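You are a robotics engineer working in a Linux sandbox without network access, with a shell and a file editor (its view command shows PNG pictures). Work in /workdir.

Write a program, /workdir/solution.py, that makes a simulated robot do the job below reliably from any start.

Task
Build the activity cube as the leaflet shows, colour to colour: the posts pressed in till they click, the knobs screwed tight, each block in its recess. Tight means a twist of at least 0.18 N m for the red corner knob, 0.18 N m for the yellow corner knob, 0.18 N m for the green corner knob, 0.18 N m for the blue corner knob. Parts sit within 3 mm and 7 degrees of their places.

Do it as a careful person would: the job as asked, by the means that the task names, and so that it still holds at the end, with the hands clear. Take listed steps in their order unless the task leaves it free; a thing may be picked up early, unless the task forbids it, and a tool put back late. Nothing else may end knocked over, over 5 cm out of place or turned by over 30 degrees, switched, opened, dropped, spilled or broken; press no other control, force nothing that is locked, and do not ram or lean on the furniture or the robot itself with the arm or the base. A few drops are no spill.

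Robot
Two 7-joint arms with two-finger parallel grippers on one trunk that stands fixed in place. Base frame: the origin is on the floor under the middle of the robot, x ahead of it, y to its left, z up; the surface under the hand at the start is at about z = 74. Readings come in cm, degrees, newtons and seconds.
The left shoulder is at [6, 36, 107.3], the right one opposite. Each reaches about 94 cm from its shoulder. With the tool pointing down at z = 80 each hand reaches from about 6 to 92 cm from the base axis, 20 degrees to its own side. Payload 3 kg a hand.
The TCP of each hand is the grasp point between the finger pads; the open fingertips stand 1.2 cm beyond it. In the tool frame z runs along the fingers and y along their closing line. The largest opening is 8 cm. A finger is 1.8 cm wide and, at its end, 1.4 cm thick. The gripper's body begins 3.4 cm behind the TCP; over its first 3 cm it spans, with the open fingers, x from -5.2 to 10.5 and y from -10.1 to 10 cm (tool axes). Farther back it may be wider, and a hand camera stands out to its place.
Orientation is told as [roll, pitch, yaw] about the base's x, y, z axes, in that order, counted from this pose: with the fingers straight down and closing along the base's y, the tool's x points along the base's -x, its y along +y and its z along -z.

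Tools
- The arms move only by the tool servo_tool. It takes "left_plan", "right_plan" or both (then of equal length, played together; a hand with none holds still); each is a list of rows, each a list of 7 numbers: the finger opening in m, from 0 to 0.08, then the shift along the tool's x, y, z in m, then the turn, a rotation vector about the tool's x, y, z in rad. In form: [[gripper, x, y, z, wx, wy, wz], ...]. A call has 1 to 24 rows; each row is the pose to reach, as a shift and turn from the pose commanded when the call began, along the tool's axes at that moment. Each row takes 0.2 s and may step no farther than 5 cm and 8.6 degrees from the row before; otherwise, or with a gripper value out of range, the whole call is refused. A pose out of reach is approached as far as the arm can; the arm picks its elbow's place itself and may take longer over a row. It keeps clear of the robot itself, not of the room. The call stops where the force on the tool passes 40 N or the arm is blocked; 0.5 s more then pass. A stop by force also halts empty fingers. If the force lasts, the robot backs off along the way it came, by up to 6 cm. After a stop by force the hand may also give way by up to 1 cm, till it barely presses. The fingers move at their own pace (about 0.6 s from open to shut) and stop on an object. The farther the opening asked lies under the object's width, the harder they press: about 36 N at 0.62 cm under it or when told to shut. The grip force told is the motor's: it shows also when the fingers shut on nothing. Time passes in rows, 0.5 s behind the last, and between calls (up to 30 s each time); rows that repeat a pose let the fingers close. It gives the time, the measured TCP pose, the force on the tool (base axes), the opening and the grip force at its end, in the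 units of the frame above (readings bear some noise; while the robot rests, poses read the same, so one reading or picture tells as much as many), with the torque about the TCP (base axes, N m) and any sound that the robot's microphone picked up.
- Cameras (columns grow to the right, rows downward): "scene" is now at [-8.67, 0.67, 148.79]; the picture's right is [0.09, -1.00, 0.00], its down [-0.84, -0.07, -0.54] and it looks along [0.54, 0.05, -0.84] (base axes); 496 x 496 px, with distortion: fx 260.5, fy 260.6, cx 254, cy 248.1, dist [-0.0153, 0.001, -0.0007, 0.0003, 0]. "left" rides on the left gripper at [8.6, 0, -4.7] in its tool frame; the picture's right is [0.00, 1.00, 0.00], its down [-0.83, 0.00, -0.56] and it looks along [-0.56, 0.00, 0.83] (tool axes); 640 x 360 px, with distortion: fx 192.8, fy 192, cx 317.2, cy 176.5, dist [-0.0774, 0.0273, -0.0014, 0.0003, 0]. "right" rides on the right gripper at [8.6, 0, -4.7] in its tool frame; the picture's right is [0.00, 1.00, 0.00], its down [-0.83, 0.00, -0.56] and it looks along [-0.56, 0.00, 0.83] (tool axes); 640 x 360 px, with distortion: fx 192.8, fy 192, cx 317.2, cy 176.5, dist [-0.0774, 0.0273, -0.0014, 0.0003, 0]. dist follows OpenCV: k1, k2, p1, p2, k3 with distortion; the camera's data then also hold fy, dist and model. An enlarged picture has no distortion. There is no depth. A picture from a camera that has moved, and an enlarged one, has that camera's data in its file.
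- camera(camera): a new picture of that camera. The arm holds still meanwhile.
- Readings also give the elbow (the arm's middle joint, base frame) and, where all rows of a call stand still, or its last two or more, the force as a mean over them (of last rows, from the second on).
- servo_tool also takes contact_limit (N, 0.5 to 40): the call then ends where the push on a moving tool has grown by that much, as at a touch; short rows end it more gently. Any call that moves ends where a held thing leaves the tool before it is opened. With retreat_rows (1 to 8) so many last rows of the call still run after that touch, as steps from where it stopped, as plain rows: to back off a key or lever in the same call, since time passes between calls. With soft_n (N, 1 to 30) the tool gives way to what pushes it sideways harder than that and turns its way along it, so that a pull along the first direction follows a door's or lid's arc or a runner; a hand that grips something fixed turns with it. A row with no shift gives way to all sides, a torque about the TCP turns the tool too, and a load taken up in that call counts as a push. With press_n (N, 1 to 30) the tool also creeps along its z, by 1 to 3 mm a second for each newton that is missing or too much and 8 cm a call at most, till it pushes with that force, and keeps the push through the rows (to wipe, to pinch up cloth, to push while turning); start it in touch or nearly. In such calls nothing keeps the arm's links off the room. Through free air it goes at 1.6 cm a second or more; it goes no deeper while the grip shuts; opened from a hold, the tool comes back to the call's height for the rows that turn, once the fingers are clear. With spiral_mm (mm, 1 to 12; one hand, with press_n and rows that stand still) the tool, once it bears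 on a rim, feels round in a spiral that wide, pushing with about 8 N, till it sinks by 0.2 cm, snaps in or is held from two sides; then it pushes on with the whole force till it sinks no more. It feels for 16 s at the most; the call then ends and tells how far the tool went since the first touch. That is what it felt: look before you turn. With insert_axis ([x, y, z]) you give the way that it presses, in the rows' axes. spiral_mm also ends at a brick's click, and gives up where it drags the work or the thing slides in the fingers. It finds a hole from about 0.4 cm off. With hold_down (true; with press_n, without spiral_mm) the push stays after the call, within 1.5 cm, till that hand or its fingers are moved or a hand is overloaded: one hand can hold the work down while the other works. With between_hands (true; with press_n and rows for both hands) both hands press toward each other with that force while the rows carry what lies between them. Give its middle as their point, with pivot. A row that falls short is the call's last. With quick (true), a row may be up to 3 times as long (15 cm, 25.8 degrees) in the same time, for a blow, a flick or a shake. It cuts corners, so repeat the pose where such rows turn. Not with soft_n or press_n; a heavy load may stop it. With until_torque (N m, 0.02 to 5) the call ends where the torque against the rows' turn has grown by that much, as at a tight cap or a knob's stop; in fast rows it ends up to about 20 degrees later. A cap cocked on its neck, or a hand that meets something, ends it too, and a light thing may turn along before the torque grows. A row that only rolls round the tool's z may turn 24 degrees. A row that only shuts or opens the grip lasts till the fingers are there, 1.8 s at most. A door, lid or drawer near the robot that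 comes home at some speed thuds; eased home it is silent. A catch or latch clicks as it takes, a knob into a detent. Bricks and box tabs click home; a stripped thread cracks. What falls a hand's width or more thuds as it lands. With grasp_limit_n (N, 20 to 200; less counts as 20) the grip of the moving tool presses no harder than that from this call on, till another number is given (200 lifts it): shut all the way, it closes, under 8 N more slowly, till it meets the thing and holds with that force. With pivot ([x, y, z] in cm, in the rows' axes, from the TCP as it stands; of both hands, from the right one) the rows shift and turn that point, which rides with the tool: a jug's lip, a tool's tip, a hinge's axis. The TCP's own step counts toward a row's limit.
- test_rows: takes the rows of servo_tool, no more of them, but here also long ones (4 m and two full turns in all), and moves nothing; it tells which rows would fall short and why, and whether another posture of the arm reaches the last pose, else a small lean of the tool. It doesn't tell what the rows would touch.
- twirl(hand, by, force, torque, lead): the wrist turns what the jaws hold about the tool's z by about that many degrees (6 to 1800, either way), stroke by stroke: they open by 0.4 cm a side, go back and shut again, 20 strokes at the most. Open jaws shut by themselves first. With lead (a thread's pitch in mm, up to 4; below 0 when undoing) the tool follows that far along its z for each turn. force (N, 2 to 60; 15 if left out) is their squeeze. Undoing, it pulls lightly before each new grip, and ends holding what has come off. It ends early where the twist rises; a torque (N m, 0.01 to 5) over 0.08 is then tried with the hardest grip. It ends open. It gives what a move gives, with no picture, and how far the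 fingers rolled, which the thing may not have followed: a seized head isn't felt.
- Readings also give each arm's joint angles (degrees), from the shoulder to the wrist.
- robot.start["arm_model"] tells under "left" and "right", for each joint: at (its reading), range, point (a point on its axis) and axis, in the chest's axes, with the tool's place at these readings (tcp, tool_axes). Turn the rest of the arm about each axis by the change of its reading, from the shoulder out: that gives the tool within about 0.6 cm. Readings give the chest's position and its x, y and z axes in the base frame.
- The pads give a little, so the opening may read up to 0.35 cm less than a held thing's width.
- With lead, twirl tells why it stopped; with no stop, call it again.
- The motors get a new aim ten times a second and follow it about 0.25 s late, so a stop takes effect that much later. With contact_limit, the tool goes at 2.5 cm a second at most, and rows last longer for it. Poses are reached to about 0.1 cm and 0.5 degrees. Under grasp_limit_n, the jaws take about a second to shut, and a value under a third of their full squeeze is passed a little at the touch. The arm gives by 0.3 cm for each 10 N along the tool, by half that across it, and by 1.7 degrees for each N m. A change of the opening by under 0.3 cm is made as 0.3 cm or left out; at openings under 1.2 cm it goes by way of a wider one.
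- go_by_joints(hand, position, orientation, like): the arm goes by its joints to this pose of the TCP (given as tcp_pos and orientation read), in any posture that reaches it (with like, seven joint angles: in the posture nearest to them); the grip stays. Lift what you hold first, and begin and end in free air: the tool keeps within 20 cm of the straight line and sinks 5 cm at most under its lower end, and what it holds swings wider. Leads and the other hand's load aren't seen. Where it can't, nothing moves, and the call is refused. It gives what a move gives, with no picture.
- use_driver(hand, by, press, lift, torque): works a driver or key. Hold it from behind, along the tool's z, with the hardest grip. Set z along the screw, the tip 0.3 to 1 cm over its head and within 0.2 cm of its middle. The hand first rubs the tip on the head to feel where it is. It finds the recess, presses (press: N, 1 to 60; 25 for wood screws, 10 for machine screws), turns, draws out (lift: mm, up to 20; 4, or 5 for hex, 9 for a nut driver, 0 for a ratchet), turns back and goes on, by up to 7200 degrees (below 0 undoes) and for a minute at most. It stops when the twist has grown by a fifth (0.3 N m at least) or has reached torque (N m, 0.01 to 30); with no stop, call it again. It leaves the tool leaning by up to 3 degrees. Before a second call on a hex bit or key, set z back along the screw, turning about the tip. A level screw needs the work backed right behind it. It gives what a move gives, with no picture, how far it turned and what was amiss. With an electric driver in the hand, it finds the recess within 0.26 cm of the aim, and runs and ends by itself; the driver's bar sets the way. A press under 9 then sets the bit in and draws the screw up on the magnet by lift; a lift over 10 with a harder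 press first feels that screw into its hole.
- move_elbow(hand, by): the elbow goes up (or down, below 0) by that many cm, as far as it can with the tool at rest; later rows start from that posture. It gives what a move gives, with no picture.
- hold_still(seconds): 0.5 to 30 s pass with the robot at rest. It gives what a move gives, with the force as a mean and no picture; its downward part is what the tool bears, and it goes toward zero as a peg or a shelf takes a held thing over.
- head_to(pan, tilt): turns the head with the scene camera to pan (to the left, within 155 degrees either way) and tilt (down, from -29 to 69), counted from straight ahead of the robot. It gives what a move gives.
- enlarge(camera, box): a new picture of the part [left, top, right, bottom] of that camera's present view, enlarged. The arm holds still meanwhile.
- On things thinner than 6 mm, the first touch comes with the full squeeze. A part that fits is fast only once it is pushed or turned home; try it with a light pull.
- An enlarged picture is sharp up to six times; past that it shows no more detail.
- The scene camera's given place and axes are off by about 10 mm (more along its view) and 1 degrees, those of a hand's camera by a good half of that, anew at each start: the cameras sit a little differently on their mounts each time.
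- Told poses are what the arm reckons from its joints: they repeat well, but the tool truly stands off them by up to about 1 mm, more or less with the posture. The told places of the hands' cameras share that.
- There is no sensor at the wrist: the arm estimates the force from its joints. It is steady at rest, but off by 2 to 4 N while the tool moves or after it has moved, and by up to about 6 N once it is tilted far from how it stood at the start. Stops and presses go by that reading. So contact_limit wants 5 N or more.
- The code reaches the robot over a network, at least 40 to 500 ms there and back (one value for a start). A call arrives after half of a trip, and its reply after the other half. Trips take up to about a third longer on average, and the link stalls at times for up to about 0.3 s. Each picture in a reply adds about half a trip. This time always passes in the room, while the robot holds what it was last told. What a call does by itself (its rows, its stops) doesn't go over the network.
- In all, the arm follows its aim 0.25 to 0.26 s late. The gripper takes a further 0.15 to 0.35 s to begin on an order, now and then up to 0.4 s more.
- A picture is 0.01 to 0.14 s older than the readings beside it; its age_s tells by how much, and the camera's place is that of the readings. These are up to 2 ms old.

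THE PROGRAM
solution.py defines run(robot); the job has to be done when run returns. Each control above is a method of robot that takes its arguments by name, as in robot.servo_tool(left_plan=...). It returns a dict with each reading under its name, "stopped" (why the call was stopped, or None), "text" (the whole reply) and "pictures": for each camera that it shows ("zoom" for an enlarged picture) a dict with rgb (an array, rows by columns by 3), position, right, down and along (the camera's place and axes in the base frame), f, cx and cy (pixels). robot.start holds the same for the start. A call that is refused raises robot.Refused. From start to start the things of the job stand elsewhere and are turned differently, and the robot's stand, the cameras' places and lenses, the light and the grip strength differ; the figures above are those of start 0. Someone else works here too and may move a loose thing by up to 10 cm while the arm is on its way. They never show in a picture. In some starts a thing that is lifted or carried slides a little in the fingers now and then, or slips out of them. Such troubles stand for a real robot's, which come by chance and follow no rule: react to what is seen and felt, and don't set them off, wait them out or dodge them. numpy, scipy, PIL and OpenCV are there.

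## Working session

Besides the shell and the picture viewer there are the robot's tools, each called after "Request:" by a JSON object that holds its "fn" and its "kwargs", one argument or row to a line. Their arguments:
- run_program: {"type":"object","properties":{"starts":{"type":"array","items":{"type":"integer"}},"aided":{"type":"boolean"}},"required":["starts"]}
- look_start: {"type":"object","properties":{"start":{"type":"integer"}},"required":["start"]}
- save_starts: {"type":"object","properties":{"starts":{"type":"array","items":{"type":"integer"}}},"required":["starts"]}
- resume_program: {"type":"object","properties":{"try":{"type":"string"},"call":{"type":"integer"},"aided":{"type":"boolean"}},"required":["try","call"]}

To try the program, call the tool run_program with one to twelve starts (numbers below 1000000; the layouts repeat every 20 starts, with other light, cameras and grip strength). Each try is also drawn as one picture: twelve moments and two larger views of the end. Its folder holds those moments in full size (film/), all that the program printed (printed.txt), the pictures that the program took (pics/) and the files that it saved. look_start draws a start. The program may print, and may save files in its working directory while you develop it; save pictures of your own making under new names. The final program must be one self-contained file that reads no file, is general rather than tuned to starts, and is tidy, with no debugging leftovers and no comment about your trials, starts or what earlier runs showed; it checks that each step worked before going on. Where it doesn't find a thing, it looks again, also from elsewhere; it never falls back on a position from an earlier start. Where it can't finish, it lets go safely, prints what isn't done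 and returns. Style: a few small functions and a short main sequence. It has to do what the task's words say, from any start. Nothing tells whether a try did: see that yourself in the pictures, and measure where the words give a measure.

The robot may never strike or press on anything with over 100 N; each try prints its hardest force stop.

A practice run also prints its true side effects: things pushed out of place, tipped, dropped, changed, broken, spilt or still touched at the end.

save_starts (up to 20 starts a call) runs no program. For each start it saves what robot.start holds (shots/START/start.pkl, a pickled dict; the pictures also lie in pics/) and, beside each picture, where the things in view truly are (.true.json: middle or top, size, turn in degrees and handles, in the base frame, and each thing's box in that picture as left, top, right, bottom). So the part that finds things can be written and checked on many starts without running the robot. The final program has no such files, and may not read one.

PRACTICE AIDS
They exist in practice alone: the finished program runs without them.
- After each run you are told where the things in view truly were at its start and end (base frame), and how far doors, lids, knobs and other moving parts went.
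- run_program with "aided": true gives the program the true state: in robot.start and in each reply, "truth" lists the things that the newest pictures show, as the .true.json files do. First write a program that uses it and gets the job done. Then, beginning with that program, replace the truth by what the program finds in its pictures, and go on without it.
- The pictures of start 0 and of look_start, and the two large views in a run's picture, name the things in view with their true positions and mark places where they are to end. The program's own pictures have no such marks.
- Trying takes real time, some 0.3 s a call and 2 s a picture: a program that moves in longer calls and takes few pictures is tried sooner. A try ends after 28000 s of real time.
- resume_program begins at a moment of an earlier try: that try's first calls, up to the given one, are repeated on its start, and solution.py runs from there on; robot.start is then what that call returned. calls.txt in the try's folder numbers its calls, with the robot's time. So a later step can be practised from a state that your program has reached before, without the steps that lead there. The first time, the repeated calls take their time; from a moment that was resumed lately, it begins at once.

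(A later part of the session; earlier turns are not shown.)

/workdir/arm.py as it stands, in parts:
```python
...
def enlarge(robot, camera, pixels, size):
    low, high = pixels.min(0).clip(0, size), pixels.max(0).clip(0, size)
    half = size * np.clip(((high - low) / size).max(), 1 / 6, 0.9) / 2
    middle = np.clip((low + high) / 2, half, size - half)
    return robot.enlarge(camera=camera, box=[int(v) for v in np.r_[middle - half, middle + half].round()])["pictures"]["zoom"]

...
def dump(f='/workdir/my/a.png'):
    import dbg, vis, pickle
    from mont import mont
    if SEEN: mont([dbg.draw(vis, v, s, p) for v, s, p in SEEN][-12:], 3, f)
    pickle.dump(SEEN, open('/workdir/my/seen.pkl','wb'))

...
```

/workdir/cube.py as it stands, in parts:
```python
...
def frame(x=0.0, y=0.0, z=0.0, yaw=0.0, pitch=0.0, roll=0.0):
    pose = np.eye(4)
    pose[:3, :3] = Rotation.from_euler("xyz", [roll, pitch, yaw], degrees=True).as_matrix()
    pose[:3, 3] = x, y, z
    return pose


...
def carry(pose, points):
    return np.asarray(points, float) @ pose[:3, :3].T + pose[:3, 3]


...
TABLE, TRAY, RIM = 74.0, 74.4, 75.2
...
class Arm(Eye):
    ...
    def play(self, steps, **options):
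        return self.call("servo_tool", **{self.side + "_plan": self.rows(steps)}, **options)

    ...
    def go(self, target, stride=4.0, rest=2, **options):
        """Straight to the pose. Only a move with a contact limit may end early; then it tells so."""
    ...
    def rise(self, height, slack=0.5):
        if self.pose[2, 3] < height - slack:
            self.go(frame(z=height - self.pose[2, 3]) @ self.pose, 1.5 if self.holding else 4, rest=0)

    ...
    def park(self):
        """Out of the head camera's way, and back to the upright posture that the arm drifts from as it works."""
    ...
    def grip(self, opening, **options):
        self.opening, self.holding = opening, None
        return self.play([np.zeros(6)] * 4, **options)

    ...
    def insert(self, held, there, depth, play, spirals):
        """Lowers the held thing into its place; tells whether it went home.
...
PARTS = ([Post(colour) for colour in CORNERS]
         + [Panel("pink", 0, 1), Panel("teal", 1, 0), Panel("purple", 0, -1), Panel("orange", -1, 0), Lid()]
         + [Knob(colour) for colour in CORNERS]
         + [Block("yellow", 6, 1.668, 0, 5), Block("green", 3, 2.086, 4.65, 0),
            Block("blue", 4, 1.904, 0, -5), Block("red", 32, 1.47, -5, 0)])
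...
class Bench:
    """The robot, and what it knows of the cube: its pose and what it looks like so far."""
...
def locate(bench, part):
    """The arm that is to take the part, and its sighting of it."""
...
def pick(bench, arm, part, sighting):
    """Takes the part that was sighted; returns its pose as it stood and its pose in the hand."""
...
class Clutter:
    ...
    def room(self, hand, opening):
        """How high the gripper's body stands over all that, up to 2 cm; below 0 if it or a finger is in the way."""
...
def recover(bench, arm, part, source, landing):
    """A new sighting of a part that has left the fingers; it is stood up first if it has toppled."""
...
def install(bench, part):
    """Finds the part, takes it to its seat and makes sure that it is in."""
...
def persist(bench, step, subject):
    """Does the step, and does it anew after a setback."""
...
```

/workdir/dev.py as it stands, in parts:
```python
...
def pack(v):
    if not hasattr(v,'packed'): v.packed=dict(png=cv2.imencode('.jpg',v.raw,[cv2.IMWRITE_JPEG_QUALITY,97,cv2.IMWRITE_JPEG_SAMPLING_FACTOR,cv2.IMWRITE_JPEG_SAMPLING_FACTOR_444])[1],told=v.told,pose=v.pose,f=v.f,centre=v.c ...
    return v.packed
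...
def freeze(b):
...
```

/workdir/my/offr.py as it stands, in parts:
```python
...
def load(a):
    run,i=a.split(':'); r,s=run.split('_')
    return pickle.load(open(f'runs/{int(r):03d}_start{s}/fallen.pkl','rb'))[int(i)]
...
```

```bash
cd /workdir && sed -n 900,1280p cube.py
```

```text
    def possible(view, pose):
        return bench.in_the_open(view, pose) and all(norm(pose[:2, 3] - place) > 1.5 for place in empty)

    for guess in bench.surveys(part.waiting, part.period, TRAY, possible):
        arm = bench.left if guess[1, 3] > bench.cube[1, 3] else bench.right
        sighting = sight(bench, arm, part, guess)
        if sighting:
            return arm, sighting
        empty.append(guess[:2, 3])
    raise Setback("it is not to be seen")


def reach_for(arm, part, sighting, pose):
    """Takes a last look from close by and lowers the open fingers round the part; its pose, or None if they bump."""
    hand = pose @ part.grasp
    arm.travel(frame(z=part.last_look) @ hand, arm.pose[2, 3])
    view = arm.look(part.waiting, pose)
    pose, share = fit(view, part.waiting, pose, hidden=arm.fingers())
    if share < 0.55:
        pose, share = max((pose, share), seek(view, part.waiting, pose, 2, 15, hidden=arm.fingers()), key=lambda f: f[1])
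    require(share > 0.33, "it is no longer where it was")
    lift = lift_between([sighting, (view, pose)])
    if part.loose and 0.25 < abs(lift) < 2.5:
        sight = pose[:3, 3] + (0, 0, 1.2) - view.pose[:3, 3]
        pose, _ = fit(view, part.waiting, frame(*sight * lift / sight[2]) @ pose, hidden=arm.fingers())
    hand = pose @ part.grasp
    arm.settle(frame(z=2.5) @ hand, (0, 0, 0))
    arm.go(hand, 0.4, rest=1, contact_limit=10)
    return pose if abs(arm.pose[2, 3] - hand[2, 3]) < 0.3 else None


def pick(bench, arm, part, sighting):
    """Takes the part that was sighted; returns its pose as it stood and its pose in the hand."""
    arm.opening, height = part.width + 1.6, arm.pose[2, 3]
    for option in bench.turned(part, sighting[1], -arm.sign * part.pick_yaw, part.loose)[:5]:
        pose = reach_for(arm, part, sighting, option)
        if pose is not None:
            off = step_of(inv(arm.pose) @ pose @ part.grasp)
            arm.take(part.width)
            return pose, nudge(off * (1, 0, 1, 0, 1, 0)) @ inv(part.grasp)
        arm.rise(height)
    raise Setback("the fingers find no room beside it")


def in_hand(arm, part, held, doubt):
    """The part's pose in the hand as the hand's camera shows it now; it may have slid down between the fingers."""
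    view = arm.look(part.shape, arm.pose @ held, 1.5)
    hand = view.told @ inv(arm.mount)
    pose, share = hand, 0.0
    tight = np.array([part.drift, .1, .4, .3, part.pivot, part.swivel])
    for slack in [tight, np.maximum(tight, (.2, 0, 0, 0, 2, 0))][doubt:]:
        for slide in (0, 0.5, 1, 1.5) if share < 0.55 else ():
            found = fit(view, moved(part.shape, held), hand @ frame(z=slide), slack, arm.fingers(), 0.5)
            if found[1] > share + 0.04:
                pose, share = found
    require(share > 0.3, "it cannot be made out in the hand")
    return inv(hand) @ pose @ held


def hover(bench, arm, part, held, seat):
    """Brings the held part over its seat, a panel beside it, and measures the cube from there."""
    aside = frame(*seat[:2, 3] * 0.6 * isinstance(part, Panel), part.entry + 2.5)
    for _ in range(3):
        arm.travel(bench.cube @ aside @ seat @ inv(held), CLEAR + part.grasp[2, 3])
        if isinstance(part, Lid) or bench.track(arm, bodies(part.shape, arm.pose @ held)):
            return
        bench.find_cube()
    raise Setback("the cube cannot be made out")


def place(bench, arm, part, held):
    """Sets the held part into its seat; returns the seat in the cube's frame."""
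    seat = inv(bench.cube) @ bench.turned(part, bench.cube @ part.seat, -arm.sign * part.place_yaw)[0]
    trim = np.eye(4)
    for attempt in range(part.tries):
        hover(bench, arm, part, held, seat)
        before, held = held, in_hand(arm, part, held, attempt == 1)
        trim[0, 3] += part.trim(step_of(held @ inv(before)), attempt > 0)
        if isinstance(part, Panel):
            arm.go(bench.cube @ seat @ frame(z=part.entry + 2.5) @ inv(trim @ held), rest=0)
        if arm.insert(trim @ held, bench.cube @ seat, part.entry, part.play, part.spirals):
            return seat
    raise Setback("it does not go into its place")


def put_back(arm, part, held, source):
    """Returns the held part to where it was taken, or else sets it down where the hand is."""
    try:
        arm.travel(source @ frame(z=4) @ inv(held), CLEAR + part.grasp[2, 3])
        with suppress(Setback):
            held = in_hand(arm, part, held, False)
        arm.insert(held, source, 2.7, 0.5, (0,) if part.loose else part.spirals)
    except Setback:
        if arm.holding:
            arm.lower(arm.pose[2, 3] - TABLE, 0.3, 8)
    arm.grip(part.width + 1.4)


def astray(bench, arm, part, seat):
    """Looks at the part that was let go. Gives nothing if it sits in its seat, and else the view and its pose."""
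    before, bench.model = bench.model, part.added_to(bench.model, seat)
    for height in (6, 10):
        spot = (bench.cube if isinstance(part, Panel) else bench.cube @ seat)[:2, 3]
        level = (bench.cube @ seat @ part.grasp)[2, 3] + height + 2 * isinstance(part, Panel)
        arm.travel(tool(*spot, level, yaw_of(arm.pose)), level)
        bench.track(arm)
        there = bench.cube @ seat
        view = arm.look(part.shape, there, 1.5)
        hidden = arm.fingers() + ([] if isinstance(part, Lid) else bodies(before, bench.cube))
        pose, share = max((fit(view, part.shape, there @ frame(z=z), (.2, .2, .5, 2, 2, 10), hidden)
                           for z in (0, 0.8)), key=lambda found: found[1])
        off = step_of(inv(there) @ pose)
        if share > 0.45 and np.all(np.abs([*off[:5], wrap(off[5], part.period)]) < (.4, .4, .3, 4, 4, 7)):
            return None
    bench.model = before
    require(share > 0.4, "it is not in its place")
    return view, frame(*pose[:3, 3], yaw_of(pose))


# ---------------------------------------------------------------- a part that has toppled

APPROACH = [frame(z=-back) for back in (5, 2.5, 0)]
ASKEW = [frame(z=0.6) @ nudge([0, 0, 0, tilt, 0, twist]) @ frame(z=-0.6)
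         for tilt, twist in product(range(-70, 71, 10), range(-60, 61, 15))]


def look_round(bench, arm, spot):
    """Wide views of the spot from four sides."""
    views, arm.opening = [], 8.0
    for turn in (135, 45, -45, -135):
        hand = tool(*spot[:2], CLEAR + 3, arm.easy_yaw + turn) @ frame(3)
        with suppress(Setback):
            arm.travel(frame(min(0, bench.home[0] + 9 - hand[0, 3])) @ hand, CLEAR + 3)
            views.append(arm.look([(None, box(*[(-4, 4)] * 3))], frame(*spot), 9))
    return views


def neighbours(part, views, spot):
    """The shape of the later parts that the views show waiting near the spot."""
    shape = []
    for other in PARTS[PARTS.index(part) + 1:]:
        turn = min(other.period / 2, 60) if other.loose and other.period < 360 else 15
        roughs = [(*next(search(view, other.waiting, frame(*spot[:2], TRAY), 22, turn)), view) for view in views]
        found = [seek(view, other.waiting, rough, 2, 5) for rough, score, view in roughs if score > 0.04]
        pose, share = max(found, key=lambda f: f[1], default=(None, 0))
        if share > (0.75 if other.colour == part.colour else 0.4):
            shape += moved(other.shape, pose)
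    return shape


def pose_among(part, views, known, landing):
    """The pose of a part that lies any way round near where it landed, and the share of its outline that agrees."""
    found = [(view, patch, view.ground(patch, TRAY + 3)) for view in views for patch in patches(view, part.colour, known)]
    found = [(view, patch, at.mean(0), cv2.contourArea(np.float32(at[:, :2]))) for view, patch, at in found
             if norm(at.mean(0) - landing) < 20]
    require(found, "it is not to be seen")
    spot = max(found, key=lambda f: f[3])[2]
    points = np.vstack([body for colour, body in part.shape if colour == part.colour])
    near = {view: [patch for seen, patch, at, _ in found if seen is view and norm(at - spot) < 3 + np.ptp(points) / 2]
            for view in views}
    roughs = tumbled([(view, np.vstack(near[view])) for view in views if near[view]], points, spot)[:8]
    hidden = bodies(known, frame())
    pose, share = max((fit(views, part.shape, rough, TOPPLED, hidden) for rough in roughs), key=lambda f: f[1])
    over = pose @ frame(z=points[:, 2].max(), roll=180)
    return max(pose, over, key=lambda end: part.footing(views, end, landing)), share


def examine(bench, arm, part, landing):
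    """The pose of a part that has fallen, and the shape of what stands round it."""
    built = moved(sum((moved(done.shape, done.seat) for done in PARTS[:PARTS.index(part)]), BASE), bench.cube)
    spot = landing + (0, 0, 3)
    for _ in range(2):
        views = look_round(bench, arm, spot)
        known = built + neighbours(part, views, spot)
        pose, share = pose_among(part, views, known, landing)
        aimed, spot = spot, np.vstack(bodies(part.shape, pose)).mean(0)
        if share > 0.5 and norm(spot[:2] - aimed[:2]) < 6:
            break
    require(share > 0.33, "it cannot be made out where it fell")
    return pose, known


class Clutter:
    """The heights of what stands on the table: the known shape, and the leaflet behind the cube's first place."""

    def __init__(self, known, home):
        leaflet = [box((14.5 + k, 35 - k), (-25, 21), (0, 3 * k + 3)) + (*home, TABLE) for k in range(10)]
        heights = np.full((800, 800), TABLE, np.float32)
        for body in sorted(leaflet + bodies(known, frame()), key=lambda body: body[:, 2].max()):
            cv2.fillConvexPoly(heights, cv2.convexHull(self.cells(body)), float(body[:, 2].max()))
        self.near, self.wide = cv2.dilate(heights, np.ones((3, 3))), cv2.dilate(heights, np.ones((7, 7))).clip(RIM)

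    @staticmethod
    def cells(points):
        return np.int32(4 * (points[:, :2] + (50, 100))).clip(0, 799)

    def room(self, hand, opening):
        """How high the gripper's body stands over all that, up to 2 cm; below 0 if it or a finger is in the way."""
        def over(heights, points):
            points = carry(hand, points)
            return (points[:, 2] - heights[tuple(self.cells(points).T[::-1])]).min()

        fingers = FINGERS + np.sign(FINGERS) * (0, opening / 2, 0)
        return min(2, over(self.wide, WRIST)) if over(self.near, fingers) > 0.2 else -1


def holds(part):
    """Cost and pose of the tool on the part, swung about the closing line, for all holds that keep it off the palm."""
    corners = np.vstack(bodies(part.shape, frame()))
    for turn, spot, flip, swing, back in product(np.arange(0, 180, max(part.period, 45)), part.spots, (0, 180),
                                                 range(-180, 180, 10), (0, 0.6)):
        hold = frame(yaw=turn) @ part.grasp @ frame(*spot, flip, swing) @ frame(z=-back)
        if carry(inv(hold), corners)[:, 2].min() > -3.1:
            yield back + (1 + hold[2, 2]) / 2, hold


def pickups(part, pose, hold, clutter):
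    """Cost, pose and opening of a hand that comes square on, or so little askew that the jaws right the part."""
    corners = np.vstack([body for colour, body in part.shape if colour])
    bulk = box(*[np.linspace(low, high, int((high - low) / 0.3) + 2) for low, high in zip(corners.min(0), corners.max(0))])
    bulk = bulk[norm(bulk - hold[:3, 3], axis=1) < 5]
    for turn in ASKEW:
        hand, askew = pose @ hold @ turn, np.degrees(np.arccos(min(1, turn[1, 1])))
        if askew < part.askew and hand[2, 2] < 0.1 and abs(hand[2, 1]) < 0.7:
            x, y, z = carry(inv(hold @ turn), bulk).T
            between = (np.abs(x) < 1.1) & (z < 1.35)
            hand, opening = hand @ frame(y=(y[between].min() + y[between].max()) / 2), np.ptp(y[between]) + 1.2
            if opening < 8 and clutter.room(hand, opening) > 0:
                room = min(clutter.room(hand @ step, opening) for step in APPROACH)
                if room > 0:
                    yield askew / 10 + 2 * max(0, z[between].min() + 0.8) - room, hand, opening


def setdowns(part, hold, clearing, clutter):
    """Cost and pose of the part in the clearing: upright, on an edge from where it falls upright, or on its side."""
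    corners = np.vstack(bodies(part.shape, frame()))
    for yaw, tip in product(range(0, 360, 45), part.tips):
        pose = frame(*clearing, yaw) @ hold @ frame(pitch=tip) @ inv(hold)
        pose[2, 3] += TABLE - carry(pose, corners)[:, 2].min()
        room = clutter.room(pose @ hold, part.width + 1.6)
        if room > 0:
            yield abs(tip) / 20 - room / 2, pose


def plan(arm, part, pose, clearing, clutter, tried):
    """The hand's pose and opening to take the fallen part, and the part's poses in the hand and set down."""
    options, verdicts = [], {}
    for awkward, hold in holds(part):
        rests = list(setdowns(part, hold, clearing, clutter))
        for cost, hand, opening in pickups(part, pose, hold, clutter) if rests else ():
            cost += awkward + 3 * sum(norm(hand[:3] - old[:3]) < 1.5 for old in tried)
            options += [(cost + more, hand, opening, inv(hold), rest) for more, rest in rests]

    def within_reach(*way):
        key = tuple((way[-1][:3, :3] * 4).round().ravel()), len(way)
        if key not in verdicts and len(verdicts) < 80:
            verdicts[key] = arm.reaches([frame(z=HIGH - way[0][2, 3]) @ way[0], *way])
        return verdicts.get(key)

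    for _, hand, opening, held, rest in sorted(options, key=lambda option: option[0]):
        if within_reach(hand @ APPROACH[0], hand) and within_reach(rest @ inv(held)):
            return hand, opening, held, rest
    raise Setback("the hand finds no way to it")


def pinch(arm, part, hand):
    """Comes in along the fingers, shuts them, and lifts, so that the part turns square between them."""
    arm.travel(hand @ APPROACH[0], HIGH)
    if arm.go(hand, 0.4, rest=1, contact_limit=10) and norm(arm.pose[:3, 3] - hand[:3, 3]) > 0.6:
        arm.go(hand @ APPROACH[0])
        raise Setback("the fingers bumped into something")
    arm.grip(0)
    arm.go(frame(z=10) @ hand, 1.0)
    arm.take(part.width)


def stand_up(bench, arm, part, landing, tried):
    """Takes the fallen part as it lies and sets it on the bare table beside the tray; returns its pose there.

    `landing` is kept at the place where it was last let go."""
    pose, known = examine(bench, arm, part, landing)
    if pose[2, 2] > 0.998:
        return pose
    station = tool(48, 28 * arm.sign, HIGH, arm.easy_yaw)
    arm.travel(station, HIGH)
    clearing = (*bench.home + (-4, 48 * arm.sign), TABLE)
    hand, arm.opening, held, pose = plan(arm, part, pose, clearing, Clutter(known, bench.home), tried)
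    tried.append(hand)
    pinch(arm, part, hand)
    try:
        arm.travel(station, HIGH)
        arm.travel(frame(z=2.5) @ pose @ inv(held), HIGH)
        arm.lower(5, 0.25, 7)
    finally:
        landing[:2] = (arm.pose @ held)[:2, 3]
    for gap in (0.7, 1.6):
        arm.grip(part.width + gap)
    arm.rise(HIGH)
    arm.go(station)
    return frame(z=TABLE - pose[2, 3]) @ pose


def recover(bench, arm, part, source, landing):
    """A new sighting of a part that has left the fingers; it is stood up first if it has toppled."""
    sighting, tried = sight(bench, arm, part, source, (0.72,)), []
    for _ in range(5):
        if not sighting:
            try:
                pose = stand_up(bench, arm, part, landing, tried)
                sighting = pose[2, 2] > 0.8 and sight(bench, arm, part, frame(*pose[:3, 3], yaw_of(pose)))
            except Setback as trouble:
                print("Setback:", trouble)
                arm.grip(min(8.0, arm.width + 1.4))
    require(sighting, "it cannot be stood up")
    return sighting


# ---------------------------------------------------------------- the sequence

def install(bench, part):
    """Finds the part, takes it to its seat and makes sure that it is in."""
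    if isinstance(part, Lid):
        bench.sight_cube(bench.left)
    arm, sighting = locate(bench, part)
    for _ in range(4):
        source, held = pick(bench, arm, part, sighting)
        try:
            seat = place(bench, arm, part, held)
            part.fasten(arm, bench.cube @ seat)
        except Setback as trouble:
            require(arm.holding or isinstance(trouble, Slip), trouble)
            if arm.holding:
                put_back(arm, part, held, source)
            require(not isinstance(part, Lid), trouble)
            print("Setback:", trouble)
            sighting = recover(bench, arm, part, source, np.r_[(arm.pose @ held)[:2, 3], TRAY])
            continue
        arm.grip(part.width + 1.4)
        if isinstance(part, (Post, Knob)):
            bench.model = part.added_to(bench.model, seat)
            return
        sighting = astray(bench, arm, part, seat)
        if not sighting:
            return
    raise Setback("it does not stay in its place")


def persist(bench, step, subject):
    """Does the step, and does it anew after a setback."""
    for attempts_left in (4, 3, 2, 1, 0):
        try:
            return step(subject)
        except Setback as trouble:
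            print("Setback:", trouble)
            for arm in bench.arms:
                if not arm.parked:
                    arm.grip(min(8.0, arm.width + 1.4))
            if not attempts_left:
                raise


def build(bench, todo):
    try:
        persist(bench, bench.calibrate, bench.right)
        persist(bench, bench.calibrate, bench.left)
        persist(bench, bench.draw_near, bench.left)
        while todo:
            persist(bench, lambda part: install(bench, part), todo[0])
            todo.pop(0)
    except Setback as trouble:
        print(f"Stopped, as {trouble}. Not done:", ", ".join(part.name for part in todo))
    for arm in bench.arms:
        with suppress(Setback):
            arm.park()


def run(robot):
    build(Bench(robot), list(PARTS))
```

```bash
cd /workdir && cat dev.py lg2.sh my/fv.py; ls runs | tail -20
```

```text
"""logging wrapper"""
import sys,pickle,time,os,cv2,numpy as np
sys.path.insert(0,'/workdir')
import cube as C
np.set_printoptions(suppress=True,precision=2,linewidth=200)
LOG=[];SEEN=[];T=[0]
def log(*a): LOG.append('%4d '%T[0]+' '.join(str(x) for x in a))
def wrap(owner,name,after):
    f=getattr(owner,name)
    def g(*a,**k):
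        r=f(*a,**k); after(r,sys._getframe(1),*a,**k); return r
    setattr(owner,name,g)
_call=C.Arm.call
def call(self,name,**k):
    try: return _call(self,name,**k)
    finally:
        r=self.reply; T[0]=r['time_s']
        extra=[l for l in r['text'].split('\n') if not l.startswith(('time_s','left','right','chest','head','stop'))]
        opt={a:b for a,b in k.items() if 'plan' not in a and a!='hand'}
        st=(r['stopped'] or '').replace('the force on the tool changed by as much as was asked','TOUCH').replace('; the commanded pose is now the measured one','')
        if 'TOUCH' in st: st=st[:st.index('TOUCH')+5]
        line=(self.side[0],name[:5],opt or '',r[self.side+'_tcp_pos'],r[self.side+'_orientation'],'F',r[self.side+'_contact_force'],'w',self.width,st[:200],extra or '')
        log('!' if (st and 'TOUCH' not in st) or extra else ('.' if opt else ' '),*line)
C.Arm.call=call
def after_fit(r,fr,view,shape,guess,slack=None,hidden=(),reach=None):
    who=fr.f_code.co_name
    while who in('seek','<genexpr>'): fr=fr.f_back; who=fr.f_code.co_name
    if who in('calibrate',) or isinstance(view,list): return
    log('  fit',who,len(SEEN),C.step_of(r[0])[[0,1,2,5]] if who!='in_hand' else '','d',C.step_of(C.inv(guess)@r[0]),round(r[1],2))
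    SEEN.append(dict(who=who,view=pack(view),shape=shape,guess=guess,pose=r[0],hidden=list(hidden),slack=slack,share=r[1],part=PART[0]))
_vinit=C.View.__init__
def vinit(s,p,fix,gain=1): _vinit(s,p,fix,gain); s.raw,s.gain=np.uint8(p['rgb']),gain
C.View.__init__=vinit
def pack(v):
    if not hasattr(v,'packed'): v.packed=dict(png=cv2.imencode('.jpg',v.raw,[cv2.IMWRITE_JPEG_QUALITY,97,cv2.IMWRITE_JPEG_SAMPLING_FACTOR,cv2.IMWRITE_JPEG_SAMPLING_FACTOR_444])[1],told=v.told,pose=v.pose,f=v.f,centre=v.centre,gain=v.gain)
    return v.packed
def unpack(d,M=C):
    p=d['told']; return M.View(dict(rgb=cv2.imdecode(d['png'],1),position=p[:3,3],right=p[:3,0],down=p[:3,1],along=p[:3,2],f=d['f'],cx=d['centre'][0]+.5,cy=d['centre'][1]+.5),C.inv(p)@d['pose'],d.get('gain',1))
PART=['']
N=[0];STATES=[];MARK=False
def freeze(b):
    r=b.left.robot
    for o in (b.left,b.right,b.head): o.robot=None
    keep=[a.reply for a in b.arms]
    for a in b.arms: a.reply={k:v for k,v in a.reply.items() if k!='pictures'}
    try: return pickle.dumps(b)
    finally:
        for o in (b.left,b.right,b.head): o.robot=r
        for a,k in zip(b.arms,keep): a.reply=k
class Counter:
    def __init__(s,r): s._r=r
    def __getattr__(s,n):
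        v=getattr(s._r,n)
        if n in('start','Refused') or not callable(v): return v
        def g(*a,**k): N[0]+=1; return v(*a,**k)
        return g
def resumed(folder,index):
    """main that goes on from a saved state"""
    st=pickle.load(open(folder+'/states.pkl','rb'))[index]
    def main(robot):
        b=pickle.loads(st['bench'])
        for o in (b.left,b.right,b.head): o.robot=robot
        N[0]=st['call']
        names=[p.name for p in C.PARTS]
        b.calibrate=b.draw_near=lambda a: None
        C.build(b,C.PARTS[names.index(st['part']):])
    return main
def hook():
    wrap(C,'fit',after_fit)
    wrap(C,'astray',lambda r,fr,b,a,p,s: log('=  astray' if r else '   sits',p.name,C.step_of(C.inv(b.cube@s)@max(SEEN[-2:],key=lambda e:e['share'])['pose']),round(max(e['share'] for e in SEEN[-2:]),2)))
    wrap(C,'in_hand',lambda r,fr,a,p,h,d: log('=  held',p.name,C.step_of(r@C.inv(h)),d))
    wrap(C,'lift_between',lambda r,fr,s: log('   lift',round(r,2)))
    wrap(C,'likeliest',lambda r,fr,c,*a: log('   likeliest',type(c[0]).__name__,None if r is None else C.step_of(r)[[0,1,5]]))
    wrap(C.Arm,'calibrate',lambda r,fr,s,*a: log('=  calib',s.side,C.step_of(s.fix),C.step_of(r),s.gain))
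    wrap(C.Arm,'insert',lambda r,fr,a,h,t,*_: log('=  insert',PART[0],r,C.step_of(C.inv(t)@a.pose@h)))
    f=C.install
    def install(b,p):
        PART[0]=p.name; b.right.play([np.zeros(6)]) if MARK else None; log('= ',p.name,'call',N[0])
        STATES.append(dict(call=N[0],part=p.name,bench=freeze(b))); return f(b,p)
    C.install=install
    C.print=lambda *a: (log('!!',*a),print('%d'%T[0],PART[0],*a))
def run(robot,main=None):
    hook(); t=time.process_time()
    try: (main or C.run)(Counter(robot))
    finally:
        print('cpu',round(time.process_time()-t))
        open('log.txt','w').write('\n'.join(LOG)+'\n'); pickle.dump(SEEN,open('seen.pkl','wb')); pickle.dump(STATES,open('states.pkl','wb'))
#!/bin/bash
# lg2.sh run_start "part name" [n]
awk -v p="dropped $2" 'index($0,p){f=1} f{print} f&&/=  after/{exit}' runs/$1/log.txt | grep -v 'likeliest\|go_by\|fit recover' | sed 's/stopped in row//; s/ servo//; s/ (right hand)//' | cut -c1-${4:-190} | awk '/=  examined/{g=1} g||/=/{print}' | head -${3:-40}
import cv2,pickle,sys,numpy as np
sys.path.insert(0,'/workdir')
import cube as C, dev
ims=[]
for a in sys.argv[1:]:
    run,i=a.split(':'); r,s=run.split('_')
    e=pickle.load(open(f'runs/{int(r):03d}_start{s}/fallen.pkl','rb'))[int(i)]
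    p=[q for q in C.PARTS if q.name==e['part']][0]; row=[]
    for v in e.get('views',[]):
        im=np.ascontiguousarray(cv2.imdecode(v['png'],1)[:,:,::-1]); V=dev.unpack(v)
        if 'pose' in e:
            for b in C.bodies(p.shape,e['pose']):
                px,o=C.hull_of(V,b); cv2.polylines(im,[np.int32(px[o])],True,(0,0,0),1)
        row.append(cv2.resize(im,(480,270),interpolation=cv2.INTER_AREA))
    ims.append(np.hstack((row+[np.zeros((270,480,3),np.uint8)]*4)[:4]))
cv2.imwrite('my/a.png',np.vstack(ims))
033_start64
033_start65
033_start66
033_start67
033_start68
033_start69
034_start1
034_start10
034_start12
034_start2
034_start3
034_start4
034_start6
034_start7
035_start13
035_start14
035_start15
035_start16
035_start17
035_start18
```

```bash
cd /workdir && cat > drop3.py <<'EOF'
"""drop each part once, let the program recover it"""
import sys,pickle,traceback; sys.path.insert(0,'/workdir')
import numpy as np, cube as C, dev
from cube import *
def truth(b,p):
    colour,kind=p.name.split()
    for bx in ([130,130,430,430],[250,100,490,340],[20,100,260,340]):
        r=b.right.robot.enlarge(camera='scene',box=bx)
        t=[t for t in r.get('truth',[]) if colour in t['name'] and kind in t['name']]
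        if t: return t[0]['centre'],t[0]['yaw'],t[0]['tilt']
OUT=[]
def watch():
    ex,pl,su,pa=C.examine,C.plan,C.stand_up,C.pose_among
    def pose_among(p,views,known,landing):
        OUT[-1].update(views=[dev.pack(v) for v in views],known=known)
        r=pa(p,views,known,landing); OUT[-1].update(pose=r[0],share=r[1]); return r
    def examine(b,a,p,landing):
        e=dict(part=p.name,landing=landing.copy(),home=b.home,side=a.side,cube=b.cube); OUT.append(e)
        pose,known=ex(b,a,p,landing); own=np.vstack([x for _,x in p.shape])
        dev.log('=  examined',carry(pose,(own.min(0)+own.max(0))/2),'tilt',np.degrees(np.arccos(pose[2,2])).round(),'share',round(e['share'],2),'entry',len(OUT)-1)
        print('    seen',len(OUT)-1,'tilt',np.degrees(np.arccos(pose[2,2])).round(),round(e['share'],2))
        return pose,known
    def plan(a,p,pose,src,cl,tried):
        r=hand,op,held,rest=pl(a,p,pose,src,cl,tried); put=rest@inv(held)
        dev.log('=  plan askew',np.degrees(np.arccos(min(1,abs((pose@inv(held))[:3,1]@hand[:3,1])))).round(),'hand',hand[:3,3],'z',hand[:3,2],'x',hand[:3,0],'op',round(op,1),'room',round(cl.room(hand,op),1),'hold',inv(held)[:3,3],inv(held)[:3,2],'| put',put[:3,3],'z',put[:3,2],'x',put[:3,0],'tip',rest[2,2].round(2),'call',dev.N[0])
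        return r
    def stand_up(*a):
        try: return su(*a)
        except Setback as x: dev.log('!! stand_up',x); raise
    C.examine,C.plan,C.stand_up,C.pose_among=examine,plan,stand_up,pose_among
def trial(b,p,rng,jit,tilt):
    arm,s=C.locate(b,p); source,held=C.pick(b,arm,p,s)
    try:
        arm.rise(arm.pose[2,3]+rng.uniform(6,14))
        arm.go(frame(*rng.normal(0,jit,2))@arm.pose@frame(pitch=rng.normal(0,tilt),roll=rng.normal(0,.75*tilt)))
    except Slip: print('   (slip)')
    landing=np.r_[(arm.pose@held)[:2,3],TRAY]
    arm.grip(p.width+.6); arm.play([np.zeros(6)]*5)
    t=truth(b,p); fell=t is None or t[2]>2
    if fell: print(p.name,t)
    dev.log('=  dropped',p.name,t,'call',dev.N[0])
    STATES.append(dict(call=dev.N[0],part=p.name,bench=dev.freeze(b),side=arm.side,source=source,landing=landing.copy(),order=[q.name for q in C.PARTS]))
    return finish(b,arm,p,source,landing,fell)
def finish(b,arm,p,source,landing,fell=True):
    try: s=C.recover(b,arm,p,source,landing)
    finally:
        for a in b.arms: a.park()
        u=truth(b,p); dev.log('=  after',u)
        if fell or u is None or u[2]>2: print('  ->',u)
    return u is None or u[2]<3
STATES=[]
def main(robot):
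    watch(); b=Bench(robot)
    persist(b,b.calibrate,b.right); persist(b,b.calibrate,b.left); persist(b,b.draw_near,b.left)
    rng=np.random.default_rng(int(abs(robot.start['right_tcp_pos'][0]*1000+robot.start['left_tcp_pos'][1]*77)))
    built=0; P=list(C.PARTS); mode=MODES[rng.integers(len(MODES))]; print('mode',mode)
    try:
        if mode=='panels':
            for p in P[:4]: persist(b,lambda q:C.install(b,q),p)
            built=4
        parts,jit,tilt=dict(posts=(P[:4],.5,3),panels=(P[4:8],.8,4),small=(P[9:],.5,20))[mode]
        for p in parts:
            C.PARTS.remove(p); C.PARTS.insert(built,p)
            try:
                if trial(b,p,rng,jit,tilt) and mode!='small': C.install(b,p); built+=1; print('  installed',p.name)
            except Setback as x: print(p.name,str(x)[:60]); [a.grip(8) for a in b.arms]
    except Exception: print(traceback.format_exc()[-400:])
    finally: pickle.dump(OUT,open('fallen.pkl','wb')); pickle.dump(STATES,open('drops.pkl','wb'))
MODES=['posts','panels','panels','small']
def run(robot): dev.run(robot,main)
EOF
python - <<'EOF'
import pickle,numpy as np
M=['posts','panels','panels','small']
for s in range(20):
    st=pickle.load(open(f'/workdir/shots/{s}/start.pkl','rb'))
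    rng=np.random.default_rng(int(abs(st['right_tcp_pos'][0]*1000+st['left_tcp_pos'][1]*77)))
    print(s,M[rng.integers(4)],end='; ')
EOF
python -c "import drop3"
```

```text
0 panels; 1 panels; 2 panels; 3 small; 4 small; 5 small; 6 panels; 7 posts; 8 small; 9 posts; 10 panels; 11 panels; 12 small; 13 panels; 14 posts; 15 panels; 16 posts; 17 panels; 18 small; 19 posts; 
```

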